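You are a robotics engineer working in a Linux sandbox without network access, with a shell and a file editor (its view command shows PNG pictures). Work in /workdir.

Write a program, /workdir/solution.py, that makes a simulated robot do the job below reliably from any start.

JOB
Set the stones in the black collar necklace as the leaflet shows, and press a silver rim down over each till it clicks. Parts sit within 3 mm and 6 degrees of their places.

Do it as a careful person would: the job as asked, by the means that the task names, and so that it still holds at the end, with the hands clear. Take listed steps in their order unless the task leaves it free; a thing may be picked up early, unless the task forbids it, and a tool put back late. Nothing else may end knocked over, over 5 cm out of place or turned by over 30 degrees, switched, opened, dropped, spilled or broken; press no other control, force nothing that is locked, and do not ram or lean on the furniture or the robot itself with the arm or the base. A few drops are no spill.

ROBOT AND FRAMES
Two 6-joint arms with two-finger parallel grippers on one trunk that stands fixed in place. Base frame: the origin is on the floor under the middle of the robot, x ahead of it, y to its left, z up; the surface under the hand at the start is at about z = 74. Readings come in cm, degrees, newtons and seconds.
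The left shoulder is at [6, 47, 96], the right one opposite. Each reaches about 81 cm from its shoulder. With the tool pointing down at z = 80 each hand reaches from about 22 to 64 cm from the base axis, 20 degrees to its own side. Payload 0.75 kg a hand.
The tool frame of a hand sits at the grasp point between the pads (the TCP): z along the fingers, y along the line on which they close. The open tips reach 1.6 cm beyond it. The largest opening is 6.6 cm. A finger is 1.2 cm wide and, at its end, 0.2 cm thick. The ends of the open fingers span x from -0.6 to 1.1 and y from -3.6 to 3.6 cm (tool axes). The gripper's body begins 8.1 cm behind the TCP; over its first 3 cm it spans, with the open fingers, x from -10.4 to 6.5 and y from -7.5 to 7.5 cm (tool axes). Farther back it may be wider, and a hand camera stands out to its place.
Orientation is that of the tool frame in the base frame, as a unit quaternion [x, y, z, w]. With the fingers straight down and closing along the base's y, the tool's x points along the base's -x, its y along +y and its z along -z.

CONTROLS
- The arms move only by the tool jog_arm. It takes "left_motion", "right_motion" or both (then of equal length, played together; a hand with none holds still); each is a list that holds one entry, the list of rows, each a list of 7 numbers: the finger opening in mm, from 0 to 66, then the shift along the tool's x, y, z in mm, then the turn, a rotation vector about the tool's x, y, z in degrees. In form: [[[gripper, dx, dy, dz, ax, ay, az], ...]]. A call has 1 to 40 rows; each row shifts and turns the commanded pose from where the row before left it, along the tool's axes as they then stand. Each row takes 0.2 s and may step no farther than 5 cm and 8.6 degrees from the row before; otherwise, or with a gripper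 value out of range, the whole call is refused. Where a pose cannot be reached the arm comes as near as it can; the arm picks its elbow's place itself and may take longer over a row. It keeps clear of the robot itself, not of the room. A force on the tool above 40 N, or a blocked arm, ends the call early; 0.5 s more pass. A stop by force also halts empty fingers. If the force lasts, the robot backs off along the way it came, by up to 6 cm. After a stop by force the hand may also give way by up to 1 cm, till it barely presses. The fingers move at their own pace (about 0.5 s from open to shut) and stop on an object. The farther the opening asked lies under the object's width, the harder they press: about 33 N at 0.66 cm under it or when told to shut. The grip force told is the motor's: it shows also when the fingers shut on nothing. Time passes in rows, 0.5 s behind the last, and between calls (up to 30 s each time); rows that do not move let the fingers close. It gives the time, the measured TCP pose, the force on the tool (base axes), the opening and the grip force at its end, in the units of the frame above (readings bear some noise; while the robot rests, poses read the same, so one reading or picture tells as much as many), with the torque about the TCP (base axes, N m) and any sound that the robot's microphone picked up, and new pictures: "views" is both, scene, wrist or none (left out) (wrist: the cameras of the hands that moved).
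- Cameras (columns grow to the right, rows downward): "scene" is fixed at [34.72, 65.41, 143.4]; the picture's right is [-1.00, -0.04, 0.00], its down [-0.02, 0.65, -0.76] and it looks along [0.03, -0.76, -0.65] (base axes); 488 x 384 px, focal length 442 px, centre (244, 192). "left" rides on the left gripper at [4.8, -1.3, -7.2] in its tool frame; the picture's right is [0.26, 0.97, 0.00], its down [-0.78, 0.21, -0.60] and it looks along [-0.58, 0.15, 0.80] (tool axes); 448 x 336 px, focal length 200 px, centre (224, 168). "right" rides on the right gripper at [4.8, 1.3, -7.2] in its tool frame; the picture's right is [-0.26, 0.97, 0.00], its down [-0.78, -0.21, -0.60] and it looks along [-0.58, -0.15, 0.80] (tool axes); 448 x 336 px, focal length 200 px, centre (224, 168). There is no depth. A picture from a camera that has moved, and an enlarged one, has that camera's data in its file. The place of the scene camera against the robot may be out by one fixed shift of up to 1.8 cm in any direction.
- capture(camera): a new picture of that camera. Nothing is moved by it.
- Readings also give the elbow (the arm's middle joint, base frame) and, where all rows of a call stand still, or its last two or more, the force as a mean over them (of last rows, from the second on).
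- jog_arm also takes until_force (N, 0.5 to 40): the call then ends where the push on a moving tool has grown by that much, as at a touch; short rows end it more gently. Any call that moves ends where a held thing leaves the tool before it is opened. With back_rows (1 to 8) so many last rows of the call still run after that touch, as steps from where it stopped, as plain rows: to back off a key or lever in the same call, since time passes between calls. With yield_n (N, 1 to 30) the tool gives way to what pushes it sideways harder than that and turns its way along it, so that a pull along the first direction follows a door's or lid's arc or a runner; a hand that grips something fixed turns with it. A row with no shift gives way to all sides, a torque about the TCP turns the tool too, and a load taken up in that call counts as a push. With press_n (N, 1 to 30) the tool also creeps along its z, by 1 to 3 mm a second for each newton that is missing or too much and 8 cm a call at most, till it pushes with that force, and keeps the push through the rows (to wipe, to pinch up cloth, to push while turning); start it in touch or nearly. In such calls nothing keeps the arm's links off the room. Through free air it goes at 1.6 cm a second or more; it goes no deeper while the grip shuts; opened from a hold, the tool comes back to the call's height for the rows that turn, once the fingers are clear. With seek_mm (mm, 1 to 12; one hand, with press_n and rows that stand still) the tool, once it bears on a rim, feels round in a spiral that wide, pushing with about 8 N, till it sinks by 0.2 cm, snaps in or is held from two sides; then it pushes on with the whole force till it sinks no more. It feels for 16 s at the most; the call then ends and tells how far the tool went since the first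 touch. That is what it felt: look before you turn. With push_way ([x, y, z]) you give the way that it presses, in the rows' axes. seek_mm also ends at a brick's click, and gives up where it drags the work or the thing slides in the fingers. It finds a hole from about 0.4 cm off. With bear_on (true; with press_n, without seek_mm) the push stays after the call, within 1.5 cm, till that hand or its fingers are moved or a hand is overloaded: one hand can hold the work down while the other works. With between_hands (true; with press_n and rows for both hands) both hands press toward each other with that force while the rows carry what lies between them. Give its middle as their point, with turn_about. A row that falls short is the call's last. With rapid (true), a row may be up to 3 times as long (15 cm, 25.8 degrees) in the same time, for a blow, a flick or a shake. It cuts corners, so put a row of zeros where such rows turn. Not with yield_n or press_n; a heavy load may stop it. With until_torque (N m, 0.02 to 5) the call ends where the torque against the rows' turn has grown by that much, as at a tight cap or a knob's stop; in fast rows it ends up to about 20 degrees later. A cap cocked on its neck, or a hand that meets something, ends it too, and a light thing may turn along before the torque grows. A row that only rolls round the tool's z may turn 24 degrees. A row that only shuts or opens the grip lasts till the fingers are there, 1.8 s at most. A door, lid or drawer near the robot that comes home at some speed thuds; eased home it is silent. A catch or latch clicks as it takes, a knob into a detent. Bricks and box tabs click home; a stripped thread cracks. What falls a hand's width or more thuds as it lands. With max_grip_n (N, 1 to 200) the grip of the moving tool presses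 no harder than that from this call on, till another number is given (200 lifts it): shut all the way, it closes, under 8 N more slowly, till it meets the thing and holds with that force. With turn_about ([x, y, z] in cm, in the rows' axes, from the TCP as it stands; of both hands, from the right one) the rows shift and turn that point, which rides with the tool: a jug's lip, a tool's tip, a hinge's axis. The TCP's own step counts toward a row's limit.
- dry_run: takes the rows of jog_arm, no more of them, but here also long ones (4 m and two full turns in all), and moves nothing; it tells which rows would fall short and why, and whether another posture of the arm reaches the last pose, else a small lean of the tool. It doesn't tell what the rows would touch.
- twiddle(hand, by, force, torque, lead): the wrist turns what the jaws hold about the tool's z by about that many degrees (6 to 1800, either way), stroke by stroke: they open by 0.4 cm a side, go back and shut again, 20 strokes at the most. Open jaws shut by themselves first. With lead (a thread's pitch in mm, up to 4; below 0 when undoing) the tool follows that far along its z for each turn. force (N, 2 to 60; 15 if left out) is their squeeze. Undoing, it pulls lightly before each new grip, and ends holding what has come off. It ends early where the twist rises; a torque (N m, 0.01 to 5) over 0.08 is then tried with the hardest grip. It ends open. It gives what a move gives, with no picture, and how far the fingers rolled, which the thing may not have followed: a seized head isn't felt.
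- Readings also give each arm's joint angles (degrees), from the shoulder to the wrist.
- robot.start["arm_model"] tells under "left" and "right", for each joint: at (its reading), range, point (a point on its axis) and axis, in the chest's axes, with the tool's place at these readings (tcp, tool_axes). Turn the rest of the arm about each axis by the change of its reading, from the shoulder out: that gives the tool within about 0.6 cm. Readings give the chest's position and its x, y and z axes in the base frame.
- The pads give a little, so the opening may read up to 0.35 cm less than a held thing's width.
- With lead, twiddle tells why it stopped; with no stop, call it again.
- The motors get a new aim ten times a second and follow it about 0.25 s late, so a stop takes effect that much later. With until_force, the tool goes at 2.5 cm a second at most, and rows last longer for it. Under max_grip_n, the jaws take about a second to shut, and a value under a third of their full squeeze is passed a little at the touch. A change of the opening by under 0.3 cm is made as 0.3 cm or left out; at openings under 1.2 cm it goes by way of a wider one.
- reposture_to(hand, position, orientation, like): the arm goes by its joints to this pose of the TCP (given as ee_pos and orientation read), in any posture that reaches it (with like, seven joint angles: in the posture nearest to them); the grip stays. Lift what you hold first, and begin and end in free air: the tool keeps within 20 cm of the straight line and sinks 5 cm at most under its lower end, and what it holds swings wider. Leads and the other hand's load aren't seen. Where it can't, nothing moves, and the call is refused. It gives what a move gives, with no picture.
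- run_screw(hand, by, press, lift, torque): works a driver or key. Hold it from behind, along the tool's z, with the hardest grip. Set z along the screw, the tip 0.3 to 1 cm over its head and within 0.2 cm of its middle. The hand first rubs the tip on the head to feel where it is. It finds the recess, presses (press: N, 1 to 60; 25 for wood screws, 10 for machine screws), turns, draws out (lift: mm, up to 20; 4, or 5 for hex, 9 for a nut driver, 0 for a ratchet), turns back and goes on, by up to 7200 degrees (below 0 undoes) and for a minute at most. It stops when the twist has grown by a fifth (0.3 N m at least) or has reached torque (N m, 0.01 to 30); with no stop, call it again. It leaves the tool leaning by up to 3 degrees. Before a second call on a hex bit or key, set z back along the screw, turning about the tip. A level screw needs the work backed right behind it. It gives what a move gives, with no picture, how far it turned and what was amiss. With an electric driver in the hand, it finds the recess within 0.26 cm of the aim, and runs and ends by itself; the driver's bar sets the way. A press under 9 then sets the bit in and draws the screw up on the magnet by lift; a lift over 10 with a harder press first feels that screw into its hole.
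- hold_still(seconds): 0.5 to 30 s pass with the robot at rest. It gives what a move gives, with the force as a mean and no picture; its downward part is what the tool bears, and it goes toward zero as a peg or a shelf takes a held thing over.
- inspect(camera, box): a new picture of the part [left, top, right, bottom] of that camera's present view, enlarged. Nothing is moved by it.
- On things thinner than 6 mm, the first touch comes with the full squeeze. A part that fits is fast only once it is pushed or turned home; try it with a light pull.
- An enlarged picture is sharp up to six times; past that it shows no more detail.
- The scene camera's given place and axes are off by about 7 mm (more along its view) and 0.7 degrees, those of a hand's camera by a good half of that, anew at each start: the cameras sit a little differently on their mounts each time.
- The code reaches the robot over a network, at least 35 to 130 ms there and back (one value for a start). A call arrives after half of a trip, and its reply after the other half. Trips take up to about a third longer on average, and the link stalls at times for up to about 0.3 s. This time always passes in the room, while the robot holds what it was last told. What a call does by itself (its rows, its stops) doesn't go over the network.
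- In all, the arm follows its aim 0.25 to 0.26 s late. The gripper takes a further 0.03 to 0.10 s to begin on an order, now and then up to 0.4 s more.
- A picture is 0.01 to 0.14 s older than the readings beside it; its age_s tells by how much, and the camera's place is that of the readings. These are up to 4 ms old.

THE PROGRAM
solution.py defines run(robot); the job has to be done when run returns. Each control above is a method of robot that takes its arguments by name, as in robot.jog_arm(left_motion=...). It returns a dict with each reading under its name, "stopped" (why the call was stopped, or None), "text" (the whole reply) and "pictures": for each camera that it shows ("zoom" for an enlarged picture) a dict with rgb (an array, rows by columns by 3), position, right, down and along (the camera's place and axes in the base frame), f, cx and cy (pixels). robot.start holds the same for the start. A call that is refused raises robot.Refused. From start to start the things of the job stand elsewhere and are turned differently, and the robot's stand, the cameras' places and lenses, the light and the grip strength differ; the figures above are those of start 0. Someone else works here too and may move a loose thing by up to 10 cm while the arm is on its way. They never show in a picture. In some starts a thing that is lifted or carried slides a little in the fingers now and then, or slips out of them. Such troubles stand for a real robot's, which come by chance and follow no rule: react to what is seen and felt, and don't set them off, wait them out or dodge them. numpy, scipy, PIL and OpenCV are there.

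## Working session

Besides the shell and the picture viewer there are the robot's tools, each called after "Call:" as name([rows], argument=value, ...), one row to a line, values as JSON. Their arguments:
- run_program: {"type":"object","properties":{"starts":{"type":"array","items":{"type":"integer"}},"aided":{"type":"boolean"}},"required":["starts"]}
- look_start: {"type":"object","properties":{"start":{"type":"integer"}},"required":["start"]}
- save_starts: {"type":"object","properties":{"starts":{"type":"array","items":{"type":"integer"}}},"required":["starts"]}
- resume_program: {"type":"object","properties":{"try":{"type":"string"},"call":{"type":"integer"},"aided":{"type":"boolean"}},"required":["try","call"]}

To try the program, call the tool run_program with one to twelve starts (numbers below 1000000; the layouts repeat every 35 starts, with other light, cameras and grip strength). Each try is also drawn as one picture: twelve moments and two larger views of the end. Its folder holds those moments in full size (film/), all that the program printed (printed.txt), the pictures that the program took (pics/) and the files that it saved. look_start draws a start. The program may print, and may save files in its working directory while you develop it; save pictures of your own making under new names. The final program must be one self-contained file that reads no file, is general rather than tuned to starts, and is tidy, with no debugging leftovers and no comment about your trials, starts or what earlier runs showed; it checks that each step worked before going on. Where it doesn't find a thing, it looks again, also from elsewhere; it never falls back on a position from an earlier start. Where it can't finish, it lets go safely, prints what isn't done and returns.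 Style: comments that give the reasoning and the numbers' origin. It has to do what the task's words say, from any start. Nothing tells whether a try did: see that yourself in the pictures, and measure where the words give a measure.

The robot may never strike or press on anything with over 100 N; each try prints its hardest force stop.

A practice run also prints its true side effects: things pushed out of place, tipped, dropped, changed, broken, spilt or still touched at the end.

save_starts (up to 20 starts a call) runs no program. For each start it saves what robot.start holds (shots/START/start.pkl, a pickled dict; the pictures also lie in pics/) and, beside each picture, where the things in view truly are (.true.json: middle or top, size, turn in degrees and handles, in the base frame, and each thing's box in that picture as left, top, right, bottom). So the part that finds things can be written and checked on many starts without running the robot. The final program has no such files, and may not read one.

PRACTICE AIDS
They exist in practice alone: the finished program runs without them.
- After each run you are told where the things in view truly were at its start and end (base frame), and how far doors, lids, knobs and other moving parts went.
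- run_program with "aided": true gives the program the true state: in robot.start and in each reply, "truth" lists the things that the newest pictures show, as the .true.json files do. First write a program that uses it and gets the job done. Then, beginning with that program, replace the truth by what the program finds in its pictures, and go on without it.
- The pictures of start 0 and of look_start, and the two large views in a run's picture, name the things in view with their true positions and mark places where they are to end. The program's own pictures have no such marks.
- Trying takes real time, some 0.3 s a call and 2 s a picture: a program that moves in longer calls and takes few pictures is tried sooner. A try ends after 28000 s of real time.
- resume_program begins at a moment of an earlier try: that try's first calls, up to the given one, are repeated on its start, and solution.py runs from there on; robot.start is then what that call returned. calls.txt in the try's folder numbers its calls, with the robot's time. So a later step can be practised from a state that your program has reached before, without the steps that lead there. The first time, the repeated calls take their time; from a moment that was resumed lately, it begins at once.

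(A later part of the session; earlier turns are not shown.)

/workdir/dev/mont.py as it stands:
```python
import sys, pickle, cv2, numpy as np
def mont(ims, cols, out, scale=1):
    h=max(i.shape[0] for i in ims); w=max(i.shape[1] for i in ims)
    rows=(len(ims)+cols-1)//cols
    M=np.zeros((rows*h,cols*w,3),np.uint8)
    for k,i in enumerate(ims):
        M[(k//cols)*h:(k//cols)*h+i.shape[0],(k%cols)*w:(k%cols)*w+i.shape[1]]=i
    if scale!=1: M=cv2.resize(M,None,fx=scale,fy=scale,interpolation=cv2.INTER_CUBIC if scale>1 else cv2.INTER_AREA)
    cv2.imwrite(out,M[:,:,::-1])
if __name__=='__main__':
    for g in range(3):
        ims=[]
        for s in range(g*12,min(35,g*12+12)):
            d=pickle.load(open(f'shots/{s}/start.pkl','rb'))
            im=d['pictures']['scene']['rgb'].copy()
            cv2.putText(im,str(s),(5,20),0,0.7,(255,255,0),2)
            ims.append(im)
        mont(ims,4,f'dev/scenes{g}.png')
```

View /workdir/runs/049_start133/film.png

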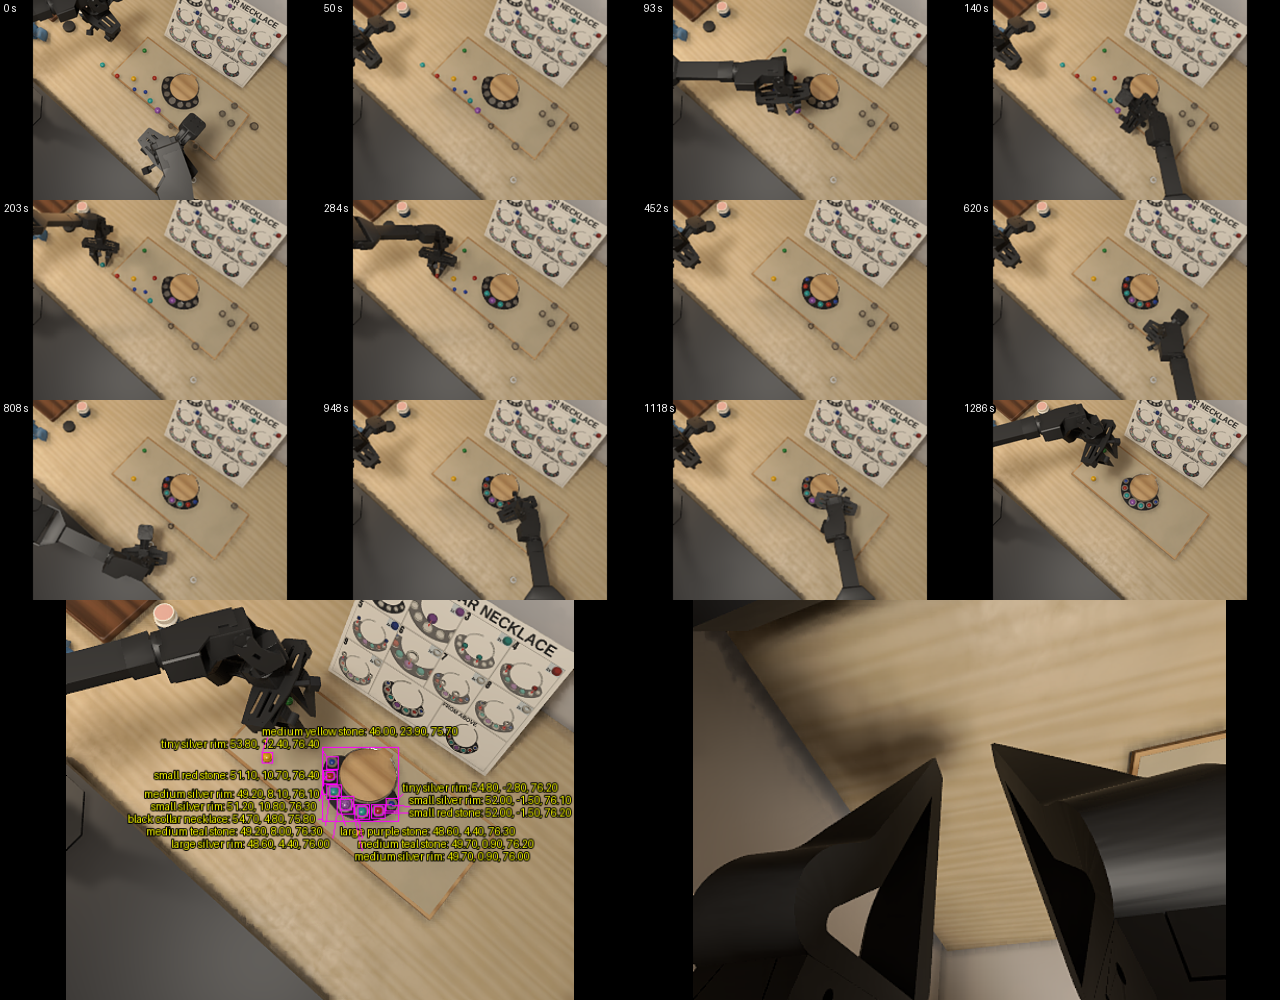

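```bash
cd /workdir/dev; sed -n '326,500p' ../runs/049_start133/out.txt | cut -c1-200
```

```text
 855   press grip False 3:z-0.05,xy0.00,F0/8 7:z-0.05,xy0.03,F5/13 3:z-0.03,xy0.03,F4/11 
 855    collar 0.77/37.2 [ 0.08 -0.05  0.15]
 855   refit sits #210 0.70/20.6 [ 0.03 -0.05  0.16] 3.3
 855   SITS True small rim 
 855 STEP call 558
 855 PRESS small rim cup 51.45 left lean 21 cost 1.6
 856    over #211 collar 0.75/45.7 [-0.36 -0.01  3.04]
 858    over #212 collar 0.72/43.0 [-0.12 -0.09  1.95]
 860    over #213 collar 0.74/41.3 [-0.05 -0.09  1.31]
 869 !! OFF FACE 0.33 #216 clicked True
 876   press tips True 3:z-0.06,xy0.05,F14/6 (0.66) y0.17 10:z-0.10,xy0.04,F4/14 (0.60) y0.17 16:z-0.20,xy0.08,F8/19 SNAP (0.47) y0.33 
 876    collar 0.82/36.9 [-0.08 -0.    0.08]
 876   refit sits #217 0.70/13.2 [ 0.   -0.03  0.07] 2.2
 876   SITS True small rim 
 876 STEP call 579
 878    collar 0.73/127.3 [-0.01  0.02 -0.02]
 878    colour 0.08 tiny blue stone #218
 878    colour 0.05 small red stone #219
 878    colour 0.11 tiny blue stone #220
 878 STEP call 581
 892  identify #221 small  T1 m9.1 | small  T178 m0.1 | medium T17 m-3.6 0.66/22.1 0.56/21.0
 892   recognised small rim T1 lead 9.0
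 892 examined True True small rim [ 64.6 -15.9  75.1] T0 
 892 PLAN small rim [ 64.6 -15.9  75.1] T0 cup -51.45 right cost 3.6 slant 33 lean 33 pad [-0.   0.   1.4] open 3.9
 900   refit take #222 0.71/20.5 [-0.17 -0.02  0.12] 0.2
 901   refit take #223 0.69/20.7 [-0.1   0.02 -0.01] 0.1
 906   took w -0.11 off pad [-0.04  0.   -0.01] tipgap 0.27
 910   refit lift #224 0.59/18.0 [0.07 0.01 0.1 ] 1.1
 910   lifted #225 0.60/17.8 0.61/17.9 0.05 3 tipgap 0.14
 920    over #226 0.69/17.8 0.72/18.0 0.15 1 collar 0.84/42.2 [0.09 0.07 3.81]
 922    over #227 0.71/17.8 0.78/17.9 0.16 0 collar 0.85/48.5 [-0.02 -0.04  2.08]
 924    over #228 0.70/17.8 0.83/18.1 0.20 2 collar 0.85/50.5 [0.04 0.06 0.77]
 939   press grip False 3:z-0.02,xy0.02,F7/9 7:z-0.05,xy0.12,F7/14 3:z-0.02,xy0.12,F6/9 
 939    collar 0.79/51.0 [-0.05 -0.13 -0.02]
 939   refit sits #229 0.83/20.6 [-0.   -0.01  0.19] 2.0
 939   SITS True small rim 
 939 STEP call 614
 939 PRESS small rim cup -51.45 right lean 27 cost 2.3
 941    over #230 collar 0.76/62.5 [-0.1  -0.14  3.19]
 943    over #231 collar 0.76/57.8 [0.12 0.21 2.85]
 945    over #232 collar 0.77/59.6 [ 0.13 -0.02  1.39]
 947    over #233 collar 0.77/59.8 [-0.01  0.    1.47]
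 960   press tips True 3:z-0.04,xy0.03,F7/7 (0.67) y0.04 10:z-0.11,xy0.08,F13/13 (0.66) y0.05 16:z-0.15,xy0.19,F8/20 SNAP (0.70) y0.00 
 960    collar 0.80/49.6 [-0.05  0.04  0.  ]
 960   refit sits #237 0.78/16.7 [-0.01 -0.    0.17] 1.0
 960   SITS True small rim 
 960 STEP call 634
 962    collar 0.82/110.8 [ 0.19  0.06 -0.02]
 962    colour inf tiny blue stone #238
 970    collar 0.76/41.8 [0.16 0.   0.2 ]
 970    colour 0.06 tiny blue stone #239
 970   SITS True tiny blue stone 
 970    colour 0.06 tiny blue stone #240
 970 STEP call 640
 979  identify #241 tiny r T36 m8.5 | tiny r T141 m4.1 | tiny r T39 m3.3 0.66/19.4 0.59/17.2
 979   recognised tiny rim T36 lead 4.8
 979 examined True True tiny rim [41.2 -1.  74.8] T36 
 979 PLAN tiny rim [41.2 -1.  74.8] T36 cup 73.95 left cost 3.3 slant 21 lean -15 pad [0.02 0.   1.4 ] open 3.6
 986   refit take #242 0.65/19.2 [-0.06 -0.03  0.07] 2.8
 988   refit take #243 0.65/18.7 [-0.    0.01  0.08] 0.9
 994   took w -0.06 off pad [-0.01  0.    0.  ] tipgap 0.26
 998   refit lift #244 0.40/16.1 [ 0.08  0.07 -0.07] 3.0
 998   lifted #245 0.40/16.0 0.45/16.5 0.06 3 tipgap 0.30
1004    over #246 0.63/16.0 0.65/16.7 0.09 3 collar 0.73/24.7 [ 0.06 -0.26  4.15]
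1006    over #247 0.63/15.9 0.54/15.5 0.04 2 collar 0.78/22.7 [-0.17 -0.03  1.78]
1008    over #248 0.64/16.0 0.69/16.0 0.17 2 collar 0.81/22.0 [0.08 0.06 0.96]
1009    over #249 0.66/16.1 0.69/16.1 0.18 2 collar 0.78/22.0 [0.05 0.05 0.8 ]
1023   press grip False 3:z-0.05,xy0.00,F1/8 7:z-0.05,xy0.03,F11/12 3:z-0.05,xy0.01,F6/8 
1023    collar 0.80/30.3 [-0.11  0.02  0.1 ]
1023   refit sits #250 0.68/18.6 [ 0.05 -0.07  0.13] 4.3
1023   SITS True tiny rim 
1023 STEP call 673
1023 PRESS tiny rim cup 73.95 left lean 21 cost 1.5
1024    over #251 collar 0.76/31.1 [-0.06 -0.14  3.37]
1026    over #252 collar 0.77/29.8 [ 0.01 -0.09  2.48]
1028    over #253 collar 0.76/28.4 [ 0.01 -0.07  1.45]
1042   press tips True 3:z-0.03,xy0.01,F4/8 (0.56) y0.07 10:z-0.10,xy0.08,F2/15 (0.53) y0.06 16:z-0.15,xy0.14,F7/21 SNAP (0.60) y0.08 
1042    collar 0.80/20.1 [ 0.02 -0.03  0.12]
1042   refit sits #257 0.71/14.0 [ 0.01 -0.06 -0.  ] 1.4
1042   SITS True tiny rim 
1042 STEP call 691
1044    collar 0.70/142.1 [ 0.06  0.08 -0.02]
1044    colour 0.11 tiny blue stone #258
1044 STEP call 693
1051  identify #259 tiny r T1 m1.9 | tiny r T179 m-1.2 | tiny r T61 m-4.7 0.39/17.1 0.54/15.6
1051   recognised tiny rim T1 lead 3.1
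1051 examined True True tiny rim [ 30.9 -20.8  74. ] T0 
1051 PLAN tiny rim [ 30.9 -20.8  74. ] T0 cup -73.95 right cost 3.3 slant 36 lean 36 pad [-0.   0.   1.4] open 3.6
1062   refit take #260 0.64/18.7 [-0.43  0.03  0.26] 0.7
1064   refit take #261 0.62/18.6 [ 0.04 -0.04 -0.16] 0.9
1068   took w -0.09 off pad [-0.05  0.   -0.13] tipgap 0.18
1072   refit lift #262 0.55/15.6 [-0.01  0.02  0.1 ] 0.7
1072   lifted #263 0.55/15.6 0.63/15.5 0.13 1 tipgap 0.08
1076    over #264 0.68/15.5 0.72/15.3 0.04 2 collar 0.71/17.5 [0.01 0.08 3.99]
1078    over #265 0.74/15.4 0.77/15.6 0.02 2 collar 0.79/15.4 [-0.17 -0.26  1.47]
1080    over #266 0.73/15.6 0.76/15.3 0.01 2 collar 0.77/16.7 [0.06 0.05 1.  ]
1081    over #267 0.70/15.4 0.71/15.0 0.04 3 collar 0.77/16.8 [0.02 0.06 0.76]
1097   press grip False 3:z-0.02,xy0.04,F1/8 7:z-0.09,xy0.03,F9/10 3:z-0.10,xy0.07,F4/9 
1097    collar 0.81/21.8 [-0.19  0.01 -0.05]
1097   refit sits #268 0.67/18.8 [0.26 0.3  0.13] 0.9
1097   SITS False tiny rim 
1099    collar 0.76/50.7 [-0.01  0.09 -0.01]
1099   refit sits #269 0.51/19.9 [ 0.43  0.35 -0.12] 3.1
1099   SITS False tiny rim 
1099 !! Trying again: the tiny rim doesn't sit right.
1101 STEP call 730
1109  identify #270 tiny r T11 m9.1 | tiny r T169 m1.7 | small  T15 m0.3 0.67/16.7 0.67/16.9
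1109   recognised tiny rim T11 lead 7.4
1109 examined True True tiny rim [55.5 -2.2 75.7] T11 
1109 PLAN tiny rim [55.5 -2.2 75.7] T11 cup -73.95 right cost 6.4 slant 39 lean 29 pad [-0.   0.   1.4] open 3.6
1118   refit take #271 0.64/18.9 [-0.17 -0.11  0.34] 1.1
1120   refit take #272 0.60/18.9 [-0.02 -0.01 -0.04] 0.4
1126   took w -0.13 off pad [-0.24  0.    0.02] tipgap 0.42
1131   refit lift #273 0.59/16.1 [ 0.02  0.05 -0.03] 1.7
1131   lifted #274 0.59/16.0 0.60/16.0 0.01 0 tipgap 0.43
1133    over #275 0.70/15.9 0.69/15.7 0.12 1 collar 0.77/27.3 [0.08 0.54 3.76]
1135    over #276 0.72/16.1 0.71/16.0 0.03 1 collar 0.72/20.4 [-0.08  0.03  2.31]
1137    over #277 0.64/16.1 0.77/15.3 0.18 3 collar 0.65/19.3 [ 0.   -0.06  0.94]
1154   press grip False 3:z-0.03,xy0.03,F1/8 7:z-0.48,xy0.26,F4/11 3:z-0.47,xy0.25,F15/9 
1154    collar 0.37/35.7 [-0.09 -0.67 -0.37]
1154 !! Trying again: the collar isn't where it was.
1159 STEP call 766
1168  identify #278 tiny r T2 m10.4 | tiny r T170 m-0.2 | tiny r T29 m-1.0 0.66/19.5 0.69/18.5
1168   recognised tiny rim T2 lead 10.6
1168 examined True True tiny rim [55.3 -2.7 75.7] T2 
1168 PLAN tiny rim [55.3 -2.7 75.7] T2 cup -73.95 right cost 4.6 slant 36 lean 38 pad [-0.   0.   1.4] open 3.6
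1177   refit take #279 0.73/17.4 [-0.18 -0.06  0.35] 1.1
1178   refit take #280 0.73/17.5 [-0.02 -0.03 -0.17] 1.4
1185   took w -0.09 off pad [-0.11  0.   -0.02] tipgap 0.30
1188   refit lift #281 0.61/15.1 [0.05 0.09 0.12] 5.2
1188   lifted #282 0.61/15.0 0.62/15.1 0.05 3 tipgap 0.07
1190    over #283 0.77/15.1 0.77/15.1 0.03 1 collar 0.64/16.9 [-0.25  0.19  3.4 ]
1192    over #284 0.78/15.0 0.77/15.0 0.02 1 collar 0.53/17.3 [-0.24  0.27  1.99]
1194    over #285 0.74/15.0 0.77/15.0 0.10 2 collar 0.47/16.0 [ 0.16 -0.09  1.  ]
1195    over #286 0.75/15.0 0.78/15.1 0.12 2 collar 0.49/16.3 [0.07 0.02 1.  ]
1197    over #287 0.73/15.2 0.78/15.3 0.12 3 collar 0.49/16.3 [ 0.06 -0.01  1.  ]
1214   press grip False 3:z-0.02,xy0.02,F9/9 7:z-0.12,xy0.14,F11/14 3:z-0.12,xy0.15,F9/10 
1214    collar 0.48/23.3 [ 0.01 -0.37 -0.2 ]
1214   refit sits #288 0.62/18.8 [0.18 0.36 0.22] 3.8
1214   SITS False tiny rim 
1215    collar 0.45/53.9 [0.05 0.25 0.05]
1215   refit sits #289 0.58/19.9 [0.23 0.14 0.09] 4.8
1215   SITS True tiny rim 
1215 STEP call 804
1215 PRESS tiny rim cup -73.95 right lean 33 cost 2.4
1217    over #290 collar 0.57/24.2 [0.14 0.09 3.53]
1219    over #291 collar 0.58/23.9 [-0.15 -0.08  2.11]
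1221    over #292 collar 0.61/22.8 [0.08 0.06 1.41]
1232   press tips True 3:z-0.08,xy0.07,F9/8 (0.65) y0.10 10:z-0.16,xy0.20,F13/12 SNAP (0.63) y0.10 
1232    collar 0.54/15.2 [-0.17 -0.28 -0.2 ]
1232   refit sits #295 0.68/13.6 [0.02 0.29 0.21] 1.7
1232   SITS True tiny rim 
1234    collar 0.44/143.3 [-0.19  0.47  0.01]
1234    colour 0.59 small red stone #296
1236    collar 0.38/56.1 [-0.31  0.38  0.04]
1236 !! Trying again: the collar isn't where it was.
1241    colour inf tiny blue stone #297
1253    collar 0.40/47.0 [ 0.01 -0.01 -0.09]
1253 !! Trying again: the collar isn't where it was.
1258 no collar #298
1261 no collar #299
1264    colour 0.61 medium teal stone #300
1268    collar 0.30/71.6 [0.12 0.59 0.15]
1268 !! Trying again: the collar isn't where it was.
1272    colour 0.56 medium teal stone #301
1276    collar 0.70/57.1 [0.1  1.03 0.38]
1276    colour 0.01 medium teal stone #302
1276   SITS True medium teal stone 
1276    colour 0.55 large purple stone #303
1278    collar 0.71/58.1 [-0.01 -0.07  0.35]
1278    colour 0.05 large purple stone #304
1278   SITS True large purple stone 
1278    colour 0.60 small red stone #305
1280    collar 0.66/59.6 [ 0.03 -0.02  0.26]
1280    colour 0.01 small red stone #306
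```

```bash
cd /workdir/dev; cat src/30_arm.py; cat show.py
```

```text
# ---------------------------------------------------------------- one arm
# A joint stands still while its aim lies within this many degrees of it (friction over stiffness, measured
# as half the lost motion when the joint is reversed).
FRICTION = np.array([.15, 1.13, .46, .13, .24, .23])
# What the joints may lie off their corrected readings (degrees): the wrist has play that no reading shows.
PLAY = np.array([.1, .1, .1, .4, .4, .4])
STIFFNESS = np.array([43, 265, 227, 10.4, 37, 10.4])  # N m per radian, from the force told against the lag
WIDE = 6.6


class Failed(Exception):
    """A step didn't work."""


class Halted(Failed):
    """A move ended early, so the arm's aim isn't known any more."""


def camera_pose(shot):
    axes = np.array([shot["right"], shot["down"], shot["along"]]).T
    return np.array(shot["position"], float), Rotation.from_matrix(axes).as_matrix()


def sag(side, q):
    """How far (degrees) the weight of the links pulls each joint past its aim; fitted to the readings at rest."""
    reach = np.stack(links(side, q)[:3], -2)[..., :2] - SHOULDER[side][:2]
    shoulder = np.linalg.norm(reach, axis=-1) @ [.0178, .015, .007]
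    return shoulder[..., None] * np.eye(6)[1] + .35 * np.eye(6)[2]


class Arm:
    """Poses are true ones as far as they are known: the joints' readings are corrected by self.offsets."""

    def __init__(self, robot, side):
        self.robot, self.side = robot, side
        self.offsets, self.bias = np.zeros(6), np.zeros(6)
        self.opening, self.clicked = WIDE, False
        self.read(robot.start)
        self.full_view = robot.start["pictures"][side]
        self.mount = relative(forward(side, self.q), camera_pose(self.full_view))
        self.aim = self.q - sag(side, self.q)

    def read(self, reply):
        self.reply, self.width = reply, reply[self.side + "_width"]
        self.force = np.array(reply[self.side + "_wrist_force"])
        heard = str(reply.get("heard"))  # a rim snaps as it goes home, and pops if it comes off again
        self.clicked = (self.clicked or "snap" in heard) and "pop" not in heard
        q = np.array(reply[self.side + "_joint angles"])[REAL_JOINTS]
        pose = np.array(reply[self.side + "_ee_pos"]), Rotation.from_quat(reply[self.side + "_orientation"]).as_matrix()
        # Joints and pose are both rounded; weighted by their rounding errors they give the joints more finely.
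        weights = 1 / np.array([.004] * 3 + [.033] * 3)
        system = np.vstack([jacobian(self.side, q) * weights[:, None], np.eye(6) / .03])
        misses = np.r_[twist_between(forward(self.side, q), pose) * weights, np.zeros(6)]
        self.q = q + np.linalg.lstsq(system, misses, rcond=None)[0]

    @property
    def pose(self):
        return forward(self.side, self.q + self.offsets)

    @property
    def empty(self):
        """Whether the fingers have shut as far as they were told."""
        return self.width < self.opening + .25

    @property
    def lag(self):
        """How far each joint's aim pulls ahead of it."""
        return self.aim + sag(self.side, self.q) - self.bias - self.q

    def joints_for(self, pose):
        return inverse(self.side, *pose) - self.offsets

    def restart(self, q):
        """Go by the joints; unlike rows, this tells the robot its aim outright."""
        position, axes = forward(self.side, q)
        self.read(self.robot.reposture_to(hand=self.side, position=position.tolist(), like=np.insert(q, 2, 0).tolist(),
                                          orientation=Rotation.from_matrix(axes).as_quat().tolist()))
        self.aim = q

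    def send(self, aims, **options):
        """Take the aim through these joint angles, one row each unless a row would be too long."""
        rows, last = [], self.aim
        for aim in aims:
            for n in range(1, 99):
                position, axes = forward(self.side, np.linspace(last, aim, n + 1))
                shifts = np.einsum("nji,nj->ni", axes[:-1], np.diff(position, axis=0)) * 10
                turns = rotation_vector(np.swapaxes(axes[:-1], 1, 2) @ axes[1:])
                if np.linalg.norm(shifts, axis=1).max() < 49 and np.linalg.norm(turns, axis=1).max() < 8.5:
                    break
            rows += np.c_[np.full(n, self.opening * 10), shifts, turns].tolist()
            last = aim
        for first in range(0, len(rows), 40):
            self.read(self.robot.jog_arm(**{self.side + "_motion": [rows[first:first + 40]]}, **options))
            why = self.reply["stopped"] or next((key for key in self.reply if "out of reach" in key), None)
            if why:
                self.aim = self.q.copy()
                raise Halted(why)
        self.aim = last

    def follow(self, path):
        """Run along these joint angles, each joint's aim leading by its friction. Ends within some mm."""
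        steps = np.diff(np.vstack([self.q, path]), axis=0)
        lead = np.empty_like(path)
        last = np.clip(self.lag, -FRICTION, FRICTION)
        for i, step in enumerate(steps):
            lead[i] = last = np.where(abs(step) > .01, np.sign(step) * FRICTION, last)
        aims = path - sag(self.side, path) + lead + self.bias * [0, 1, 0, 0, 0, 0]
        # At rest no joint is left pulling, or it would creep on; only the shoulder stays ready to go down.
        rest = aims[-1] - lead[-1] + FRICTION * [0, .7, 0, 0, 0, 0]
        self.send([*aims, aims[-1], aims[-1], rest])
        self.bias = np.where(abs(steps[-1]) > .01, aims[-1] + sag(self.side, self.q) - self.q - lead[-1], self.bias)

    def ease(self, goal, touching=False, pace=.25):
        """Bring the TCP straight to a near goal. The commanded orientation has coarse steps, so it is left as it is;
        the shift is chosen such that the joints which friction lets go of take the TCP there."""
        way = goal - self.pose[0]
        moves = jacobian(self.side, self.q + self.offsets)[:3]
        position, axes = forward(self.side, self.aim)
        per_shift = np.linalg.inv(jacobian(self.side, self.aim))[:, :3]
        lag, before = self.lag, self.q
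        rows = int(np.linalg.norm(way) / pace) + 1
        moved, aims = np.zeros(6), []
        for row in range(1, rows + 1):
            shift = np.zeros(3)
            for _ in range(150):
                pull = lag + per_shift @ shift
                slide = pull - np.clip(pull, -FRICTION, FRICTION)
                miss = way * row / rows - moves @ (moved + slide)
                if miss @ miss < .01 ** 2:
                    break
                shift += .4 * miss
            lag, moved, position = pull - slide, moved + slide, position + shift
            aims.append(inverse(self.side, position, axes))
        self.send([*aims, aims[-1]])
        if touching:
            return
        # A joint that moved is at the edge of its friction, and none can be past it.
        lag = np.where(abs(self.q - before) > .04 + .2 * FRICTION * [0, .2, 1, 0, 0, 0],
                       np.sign(self.q - before) * FRICTION, np.clip(self.lag, -FRICTION, FRICTION))
        self.bias += .6 * (self.lag - lag)

    def push(self, newtons, anchor):
        """Set each joint's pull such that the fingertips press straight down with about that force. The joints that
        could take them sideways are drawn back to the anchor's angles, or the loose board would creep along."""
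        motion = jacobian(self.side, self.q + self.offsets)
        lever = motion[2] + np.cross(np.radians(motion[3:].T), self.pose[1][:, 2] * TIP_Z)[:, 2]
        pulls = np.degrees(-newtons * np.degrees(lever) / 100 / STIFFNESS)
        # The shoulder has to slide for the force to rise, and its friction grows with the load.
        pulls[1] = 1.3 * pulls[1] + FRICTION[1]
        self.send([*self.aim + np.outer([.35, .7, 1, 1, 1], pulls - self.lag + (anchor - self.q) * [1, 0, 0, 1, 1, 1])])

    def relax(self):
        """Take all pull off the joints, so that the hand doesn't spring when it lets go."""
        for _ in range(2):
            self.send([*self.aim + np.outer([.5, 1, 1], FRICTION * [0, .3, 0, 0, 0, 0] - self.lag)])

    def grip(self, opening):
        self.opening = min(opening, WIDE)
        self.send([self.aim] * 3)

    def look(self, point, half_height, margin=.08):
        """An enlarged picture that shows at least so many cm round the point, the fingers masked with that margin."""
        full = self.full_view
        size = np.array(full["rgb"].shape[1::-1])
        local = relative(compose(self.pose, self.mount), (point, np.eye(3)))[0]
        # Past six times there is no more detail.
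        half = size / 2 * np.clip(half_height * full["f"] / local[2] / (size[1] / 2), 1 / 6, 1)
        middle = np.clip(local[:2] / local[2] * full["f"] + [full["cx"], full["cy"]], half, size - half)
        box = np.round(np.r_[middle - half, middle + half]).astype(int).tolist()
        shot = self.robot.inspect(camera=self.side, box=box)["pictures"]["zoom"]
        # The camera's told place is out by a shift that doesn't turn with the hand, so it is taken from the joints.
        tool = self.pose
        picture = Picture(shot, compose(tool, self.mount))
        picture.q, picture.tool = self.q, tool
        if margin:
            for side in (1, -1):
                corners = np.vstack([finger_section(side, self.width, back, margin) for back in (0, 7)])
                picture.block(corners @ tool[1].T + tool[0])
        return picture

    def doubt(self, point):
        """Covariance of the pose in which a thing at that point is seen, from the play in the joints."""
        motion = jacobian(self.side, self.q)
        motion[:3] += np.cross(np.radians(motion[3:].T), point - self.pose[0]).T
        return motion @ np.diag(PLAY ** 2) @ motion.T + np.diag([.03 ** 2] * 3 + [.1 ** 2] * 3)
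import sys
from vis import *
from mont import mont
# show.py run half cols ids...   (half=0: whole picture; negative: no overlay)
ims=[]; half=float(sys.argv[2]); L=load(sys.argv[1])
for a in sys.argv[4:]:
    if '_' in a: L=load(a); continue
    e=L[int(a)]
    for i,pp in enumerate(e['pics']):
        p=unpack(pp); outs=[]; pt=e.get('pt')
        if 'fit' in e: outs=[K[e['kind']].outline(e['fit'],p.pose[0])]; pt=grip_point(e['fit'])
        if 'best' in e: outs=[K[e['best'][0]].outline(e['best'][1][i],p.pose[0])]; pt=grip_point(e['best'][1][i])
        s=3 if half else 1; im=draw(p,outs if half>=0 else [],s)
        if half: im=around(im,p,pt,abs(half),s)
        cv2.putText(im,a+e['tag'],(3,14),0,.5,(255,255,0),1); ims.append(im)
mont(ims,int(sys.argv[3]),'m.png',1)
```

```bash
cd /workdir/dev; python3 show.py 049_start133 -2.6 4 266 267 268 269 270 271 272 273 275 277 278
```

```text
(no output)
```

View /workdir/dev/m.png

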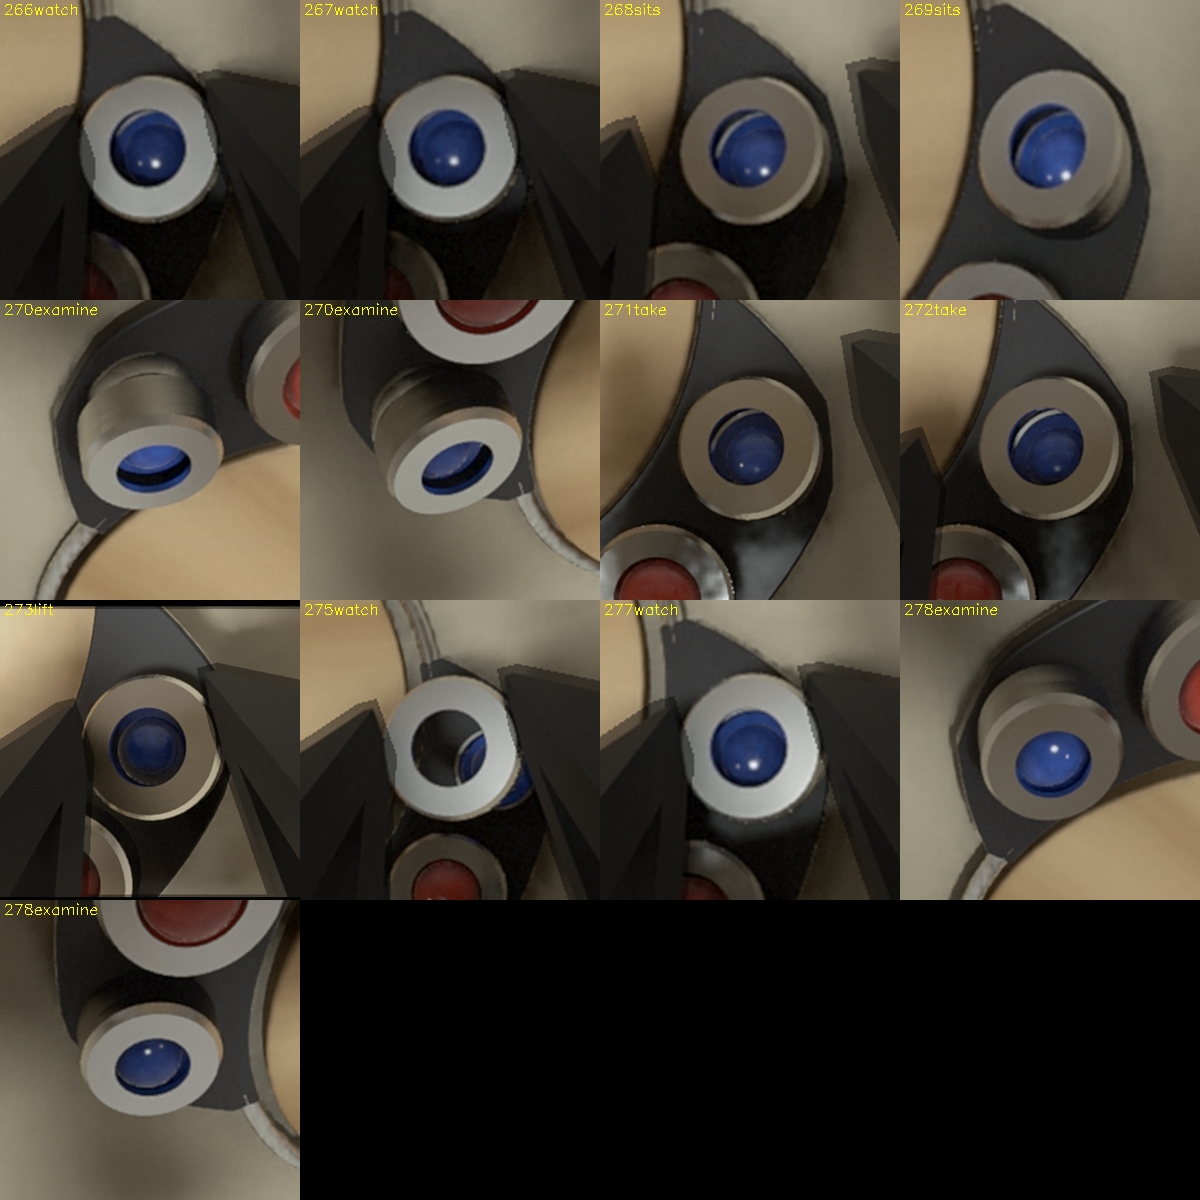

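```bash
cd /workdir/dev; cat src/70_eyes.py; cat src/25_shapes.py
```

```text
# ---------------------------------------------------------------- looking about
def parking(arm):
    """Over the table's near corner on the arm's own side, clear of the other arm's work."""
    return np.array([28, -42. * MIRROR[arm.side], 97]), turn(1, 180)


def steep(sight):
    return (angle_between(sight, -UP) / 25) ** 2


class Lookout:
    """Works one arm at a time, and keeps the room's model up to date with the hands' cameras."""

    def __init__(self, robot):
        self.robot = robot
        self.arms = [Arm(robot, side) for side in MIRROR]
        # The collar has to be in the reach of both hands, so the search for it starts straight ahead.
        self.room = Room((np.array([56, 0, TABLE_GUESS + BOARD_THICK]), np.eye(3)))
        self.vain_looks = []  # from where to where, for each close look that settled nothing

    def use(self, arm):
        if arm is not self.arm:
            travel(self.arm, self.room, parking(self.arm))
            self.arm = arm

    def look_at(self, point, distance, half_height, wish, arms=None):
        """A picture of a point from about that distance; wish(sight lines, joints) is the cost of a view."""
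        rise(self.arm, self.room, .3)
        for farther in (1, 1.3, 1.7):
            options = []
            for arm in arms or self.arms:
                q, sight, cost = views(arm, self.room, point, distance * farther)
                if len(q):
                    cost = cost + wish(sight, q) + .3 * effort(q, arm.q) + 2.5 * (arm is not self.arm)
                    options += [(cost[i], arm, q[i]) for i in np.argsort(cost)[:6]]
            for _, arm, goal in sorted(options, key=lambda option: option[0]):
                path = way_to(arm, self.room, goal)
                if path is not None:
                    self.use(arm)
                    arm.follow(path)
                    return arm.look(point, half_height, .15)
        raise Failed("no view")

    def get_ready(self):
        """Find where each camera sits on its hand, where the collar is and how far each joint reads wrong."""
        for arm in self.arms:
            arm.restart(inverse(arm.side, *parking(arm)))
        for arm in self.arms:
            self.use(arm)
            for opening in (4.5, 3.5, 5.5):
                arm.grip(opening)
                if fit_mount(arm):
                    break
                # The fingertips didn't stand out against what is behind them.
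                travel(arm, self.room, (arm.pose[0] + [4, 7 * MIRROR[arm.side], 0], parking(arm)[1]))
            else:
                raise Failed(f"the {arm.side} camera doesn't find its fingertips")
        self.find_collar()
        sightings = []
        for arm in self.arms[::1 if self.arm is self.arms[0] else -1]:
            used = []

            def unlike_before(sight, q):
                apart = np.min([np.linalg.norm((q - other) * [1, 1, 1, 1, 1, .3], axis=1) for other in used], 0) if used else 0
                return steep(sight) / 3 - apart / 15

            for distance in (42, 34, 26, 20, 20, 17):
                middle = compose(self.room.collar, ([-2, 0, DISC_TOP], np.eye(3)))[0]
                picture = self.look_at(middle, distance, 11, unlike_before, [arm])
                used.append(picture.q)
                yaw = rotation_vector(self.room.collar[1])[2]
                fit = search_collar(picture, self.room.collar[0], 5, yaw + np.arange(-9, 10, 3))
                if fit:
                    sightings.append((arm, picture, fit, arm.doubt(fit.pose[0])))
                    calibrate(self.arms, self.room, sightings)

    def find_collar(self):
        for shift in ([0, 0, 0], [-6, -14, 0], [-6, 14, 0], [-14, 0, 0]):
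            point = self.room.collar[0] + shift
            picture = self.look_at(point, 42, 24, lambda sight, q: steep(sight))
            fit = search_collar(picture, point, 22, np.arange(0, 360, 5))
            if fit:
                return self.room.move_collar(fit.pose)
        raise Failed("the collar is not to be seen")

    def survey(self, middle, radius, enough=lambda: False, handled=True):
        """Look over the table within that radius, picture by picture, till all of it is seen or enough is found."""
        room = self.room
        cells = np.array([[x, y, room.board_top] for x in range(21, 80, 3) for y in range(-66, 67, 3)])
        cells = cells[room.on_table(cells) & (np.linalg.norm((cells - middle)[:, :2], axis=1) < radius)]
        cells = cells[(room.beside_collar(cells) > 0) | handled]
        while len(cells) and not enough():
            # A picture takes in some 11 cm all round; go on where that brings most, the arm's own side first.
            gain = (np.linalg.norm(cells[:, None] - cells, axis=2) < 11).sum(1)
            far = np.linalg.norm(cells - SHOULDER[self.arm.side], axis=1) + np.linalg.norm(cells - self.arm.pose[0], axis=1)
            target = cells[np.argmax(gain - .4 * far)]
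            seen = np.linalg.norm(cells - target, axis=1) < 4
            try:
                picture = self.look_at(target, 32, 12, lambda sight, q: steep(sight))
            except Halted:
                raise
            except Failed:
                cells = cells[~seen]
                continue
            seen |= np.all([picture.shows(cells + offset) for offset in circle(0, 3, 2.4)[0]], 0)
            cells = cells[~seen]
            for part in spot_parts(picture, room, target, handled):
                self.note(part)

    def note(self, part):
        """Enter a part in the room, unless it is one that is known better already."""
        room = self.room
        cup = room.cup_near(part.middle, .6)
        if cup and not part.kind.hue and not any(other.cup is cup for other in room.parts):
            return  # an empty cup is a ring too
        for other in room.parts:
            apart = np.linalg.norm((other.middle - part.middle)[:2])
            if other.cup:
                if apart < (1.2 if other.kind is part.kind or (other.kind in RIMS and not part.kind.hue) else 0):
                    return
            elif apart < 2.2 and (other.kind is part.kind or not (other.kind.hue and part.kind.hue)):
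                # Colour is surer than a ring.
                if not other.examined and (bool(part.kind.hue), part.merit) > (bool(other.kind.hue), other.merit):
                    other.kind, other.pose, other.merit = part.kind, part.pose, part.merit
                return
        room.parts.append(part)

    def examine(self, part):
        """Make sure of a part's kind and pose from two close, slanting views; says whether it may be there."""
        room, pictures, point = self.room, [], part.middle

        def slanting(sight, q):
            # From straight above, a part looks much the same either way up.
            cost = ((angle_between(sight, -UP) - 40) / 10) ** 2
            for eye, target in self.vain_looks:
                cost += 4 * (np.linalg.norm(target - point) < 3) * (angle_between(sight, target - eye) < 25)
            for picture in pictures:
                cost += (np.maximum(55 - angle_between(sight, point - picture.pose[0]), 0) / 12) ** 2
            return cost

        for _ in range(2):
            picture = self.look_at(point, 16, 4, slanting, [self.arm] if pictures else None)
            pictures.append(narrowed(picture, part.kind, point))
            self.vain_looks.append((picture.pose[0], point))
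            part.looks += 1
            if (pictures[-1].heeded * picture.free).sum() < (1.5 * part.kind.radius * picture.scale(point)) ** 2:
                return False
        kind, fits, lead = recognise(pictures, room, [part.kind] if part.kind.hue else RIMS, point)
        share = sum(fit.matched for fit in fits) / max(sum(fit.length for fit in fits), 12)
        axis = fits[0].pose[1][:, 2]
        middle = crossing(pictures, [fit.pose[0] + axis * kind.height / 2 for fit in fits])
        if share < .33 or middle[2] > room.board_top + TALLEST:
            return False  # there is nothing, or it is printed on the leaflet
        by_collar = room.beside_collar(middle) < 1
        if by_collar:
            pose = middle - axis * kind.height / 2, axes_along(axis)
        else:
            # With nothing to lean on, a part that is nearly level is level.
            if angle_between(axis, UP) < (12 if abs(room.beside_board(middle)) < 2.5 else 25):
                axis = UP
            pose = resting(room, kind, middle + 20 * UP, middle, axis)
        part.kind, part.pose = kind, pose
        # A rim mirrors the wood, so that only some 0.4 of its outline may show; but among the cups as much fits by
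        # chance. A poor fit off the pictures' middle only tells where to look.
        enough = .6 if np.linalg.norm((middle - point)[:2]) > 1 else .5 if lead < 2 or by_collar else .38
        if share > enough and lead > 1:
            part.examined, part.merit, part.looks = True, np.inf, 0
            del self.vain_looks[-2:]
            room.leaflet = max(room.leaflet, room.local(middle)[0] + kind.radius + .8)
        return part.looks < 6
# ---------------------------------------------------------------- the work's shapes
# All measured in enlarged pictures. The collar's frame lies on the board's top under the middle of the wooden
# disc that the collar is laid round; its x points to the disc's key, away from the cups.
BOARD_THICK, BOARD_MIDDLE, BOARD_HALF = 1.1, np.array([-3.5, 0]), np.array([12., 28])
PLATE_TOP, CUP_FLOOR, DISC_TOP, CUP_TOP = .32, .4, .45, .8
DISC_RADIUS, CUP_CIRCLE, CUP_WALL = 6., 8., .19
CUP_ANGLES = (0, 27, 51.45, 73.95)
STONE_RADII = (1.3, 1.1, .95, .8)


def on_collar(angle, radius, z):
    a = np.radians(angle)
    return np.stack([-radius * np.cos(a), radius * np.sin(a), z + 0 * a], -1)


def collar_outline():
    key = [[6.1, 1.43, DISC_TOP], [7, 1.43, DISC_TOP], [7, -1.43, DISC_TOP], [6.1, -1.43, DISC_TOP]]
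    angles = np.linspace(-75, 75, 61)
    edge = on_collar(angles, np.interp(abs(angles), range(0, 76, 15), (9.96, 9.92, 9.8, 9.7, 9.58, 9.41)), PLATE_TOP)
    end = np.array([[-.79, 8.62, PLATE_TOP], [.6, 6.87, PLATE_TOP]])
    pieces = [polyline(points, .3) for points in (key, np.vstack([end[::-1] * [1, -1, 1], edge, end]))]
    disc = circle([0, 0, DISC_TOP], DISC_RADIUS, .3)
    pieces.append(only(disc, disc[0][:, 0] < 0))
    for angle, radius in zip(CUP_ANGLES, STONE_RADII):
        pieces += [circle(on_collar(a, CUP_CIRCLE, CUP_TOP), radius + CUP_WALL, .25) for a in {angle, -angle}]
    return joined(pieces)


COLLAR = collar_outline()


class Kind:
    """A turned part, given by its profile as (radius, height) corners and the weight of those that show as creases.
    Its frame lies in the middle of its base."""

    def __init__(self, name, size, profile, creases, hue=None):
        self.name, self.size, self.hue = name, size, hue
        self.profile, self.creases = np.array(profile), creases
        self.radius, self.height = self.profile.max(0)
        self.solid = np.zeros((150, 200), np.uint8)  # the section, in tenths of a mm
        cv2.fillPoly(self.solid, [np.round(np.vstack([self.profile * [-1, 1], self.profile[::-1]]) * 100).astype(int)
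                                  if hue else np.round(self.profile * 100).astype(int)], 1)
        self.solid = cv2.erode(self.solid, np.ones((3, 3)))
        self.solid[0] = 0
        self.views = {}

    def view(self, angle, distance):
        """The outline for an eye in the x-z plane, that many degrees off the axis and that far away."""
        if (angle, distance) not in self.views:
            way = turn(1, angle)[:, 2]
            pieces = [circle([0, 0, self.profile[i, 1]], self.profile[i, 0], .12, weight) for i, weight in self.creases.items()]
            # A smooth face draws a line where it turns away from the eye.
            for a, b in zip(self.profile[:-1], self.profile[1:]):
                if b[1] - a[1] > .3 and abs(b[0] - a[0]) < .01 and way[0] * distance > 1.05 * a[0]:
                    x = a[0] ** 2 / (way[0] * distance)
                    pieces += [polyline([[x, y, a[1]], [x, y, b[1]]], .12) for y in np.sqrt(a[0] ** 2 - x * x) * np.array([1, -1])]
            if self.hue:
                stretch = np.array([self.radius - LEDGE] * 2 + [self.height - SHOULDER_HEIGHT])
                points, tangents, lengths = placed(circle(0, 1, .12), (0, turn(1, np.degrees(np.arctan2(*(way / stretch)[::2])))))
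                dome = (points * stretch + [0, 0, SHOULDER_HEIGHT], unit(tangents * stretch),
                        lengths * np.linalg.norm(tangents * stretch, axis=1))
                pieces.append(only(dome, points[:, 2] > .15))
            outline = joined(pieces)
            toward_eye = unit(self.height / 2 * UP + distance * way - outline[0])
            sight = outline[0][:, None] + np.arange(.04, 3.5, .03)[:, None] * toward_eye[:, None]
            radius, height = np.hypot(sight[..., 0], sight[..., 1]), sight[..., 2]
            hidden = self.solid[np.clip(height * 100, 0, 149).astype(int), np.clip(radius * 100, 0, 199).astype(int)]
            self.views[angle, distance] = only(outline, ~hidden.any(1))
        return self.views[angle, distance]

    def outline(self, pose, eye):
        sight = eye - pose[0] - pose[1][:, 2] * self.height / 2
        angle = 3 * int(round(angle_between(sight, pose[1][:, 2]) / 3))
        distance = 1.4 ** round(np.log(np.linalg.norm(sight)) / np.log(1.4))
        return placed(self.view(angle, distance), (pose[0], axes_along(pose[1][:, 2], sight)))

    def rest_height(self, tilt):
        """Height of the grip point over level ground that the part touches with this tilt."""
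        radius, height = self.profile.T
        return (radius * abs(np.sin(np.radians(tilt))) + (GRIP_HEIGHT - height) * np.cos(np.radians(tilt))).max()

    def hull(self, pose, margin=0.):
        """Points whose convex hull holds the part."""
        rings = [circle([0, 0, z], self.radius + margin, .5)[0] for z in (-margin, self.height + margin)]
        return np.vstack(rings) @ pose[1].T + pose[0]


def axes_along(z, toward=(1., .01, .02)):
    """Axes with this z, and with x as near to the other direction as can be."""
    y = unit(np.cross(z, toward))
    return np.stack([np.cross(y, z), y, z], -1)


SHOULDER_HEIGHT, LEDGE, RIM_HEIGHT = .72, .2, .9
RESTING = .15       # of a rim's base over the seat, before it has clicked
GRIP_HEIGHT = .5    # the grip point, on a part's axis: within its straight wall and about at its centre of mass


def grip_point(pose):
    return pose[0] + GRIP_HEIGHT * pose[1][:, 2]


def stone(name, size, hue):
    r, height = STONE_RADII[size], (1.3, 1.2, 1.2, 1.1)[size]
    a = np.radians(np.arange(0, 91, 10))
    dome = np.c_[(r - LEDGE) * np.cos(a), SHOULDER_HEIGHT + (height - SHOULDER_HEIGHT) * np.sin(a)]
    return Kind(name + " stone", size, [(r - .12, 0), (r, .11), (r, SHOULDER_HEIGHT), *dome], dict.fromkeys(range(4), 1), hue)


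def rim(name, size):
    r = STONE_RADII[size]
    profile = [(r + .275, 0), (r + .4, 0), (r + .4, .85), (r + .35, RIM_HEIGHT), (r - .15, RIM_HEIGHT), (r - .15, .7),
               (r + .2, .6)]
    # Of the chamfer's two edges, often only one shows.
    return Kind(name + " rim", size, profile, {0: 1, 1: 1, 2: .5, 3: .6, 4: 1, 5: 1})


# The leaflet's colours from the middle cup outward, with their hue on OpenCV's scale of 180.
STONES = [stone("large purple", 0, 149), stone("medium teal", 1, 86), stone("small red", 2, 3), stone("tiny blue", 3, 115)]
SPARES = [stone("medium yellow", 1, 20), stone("small green", 2, 58)]
RIMS = [rim(name, size) for size, name in enumerate(("large", "medium", "small", "tiny"))]
```

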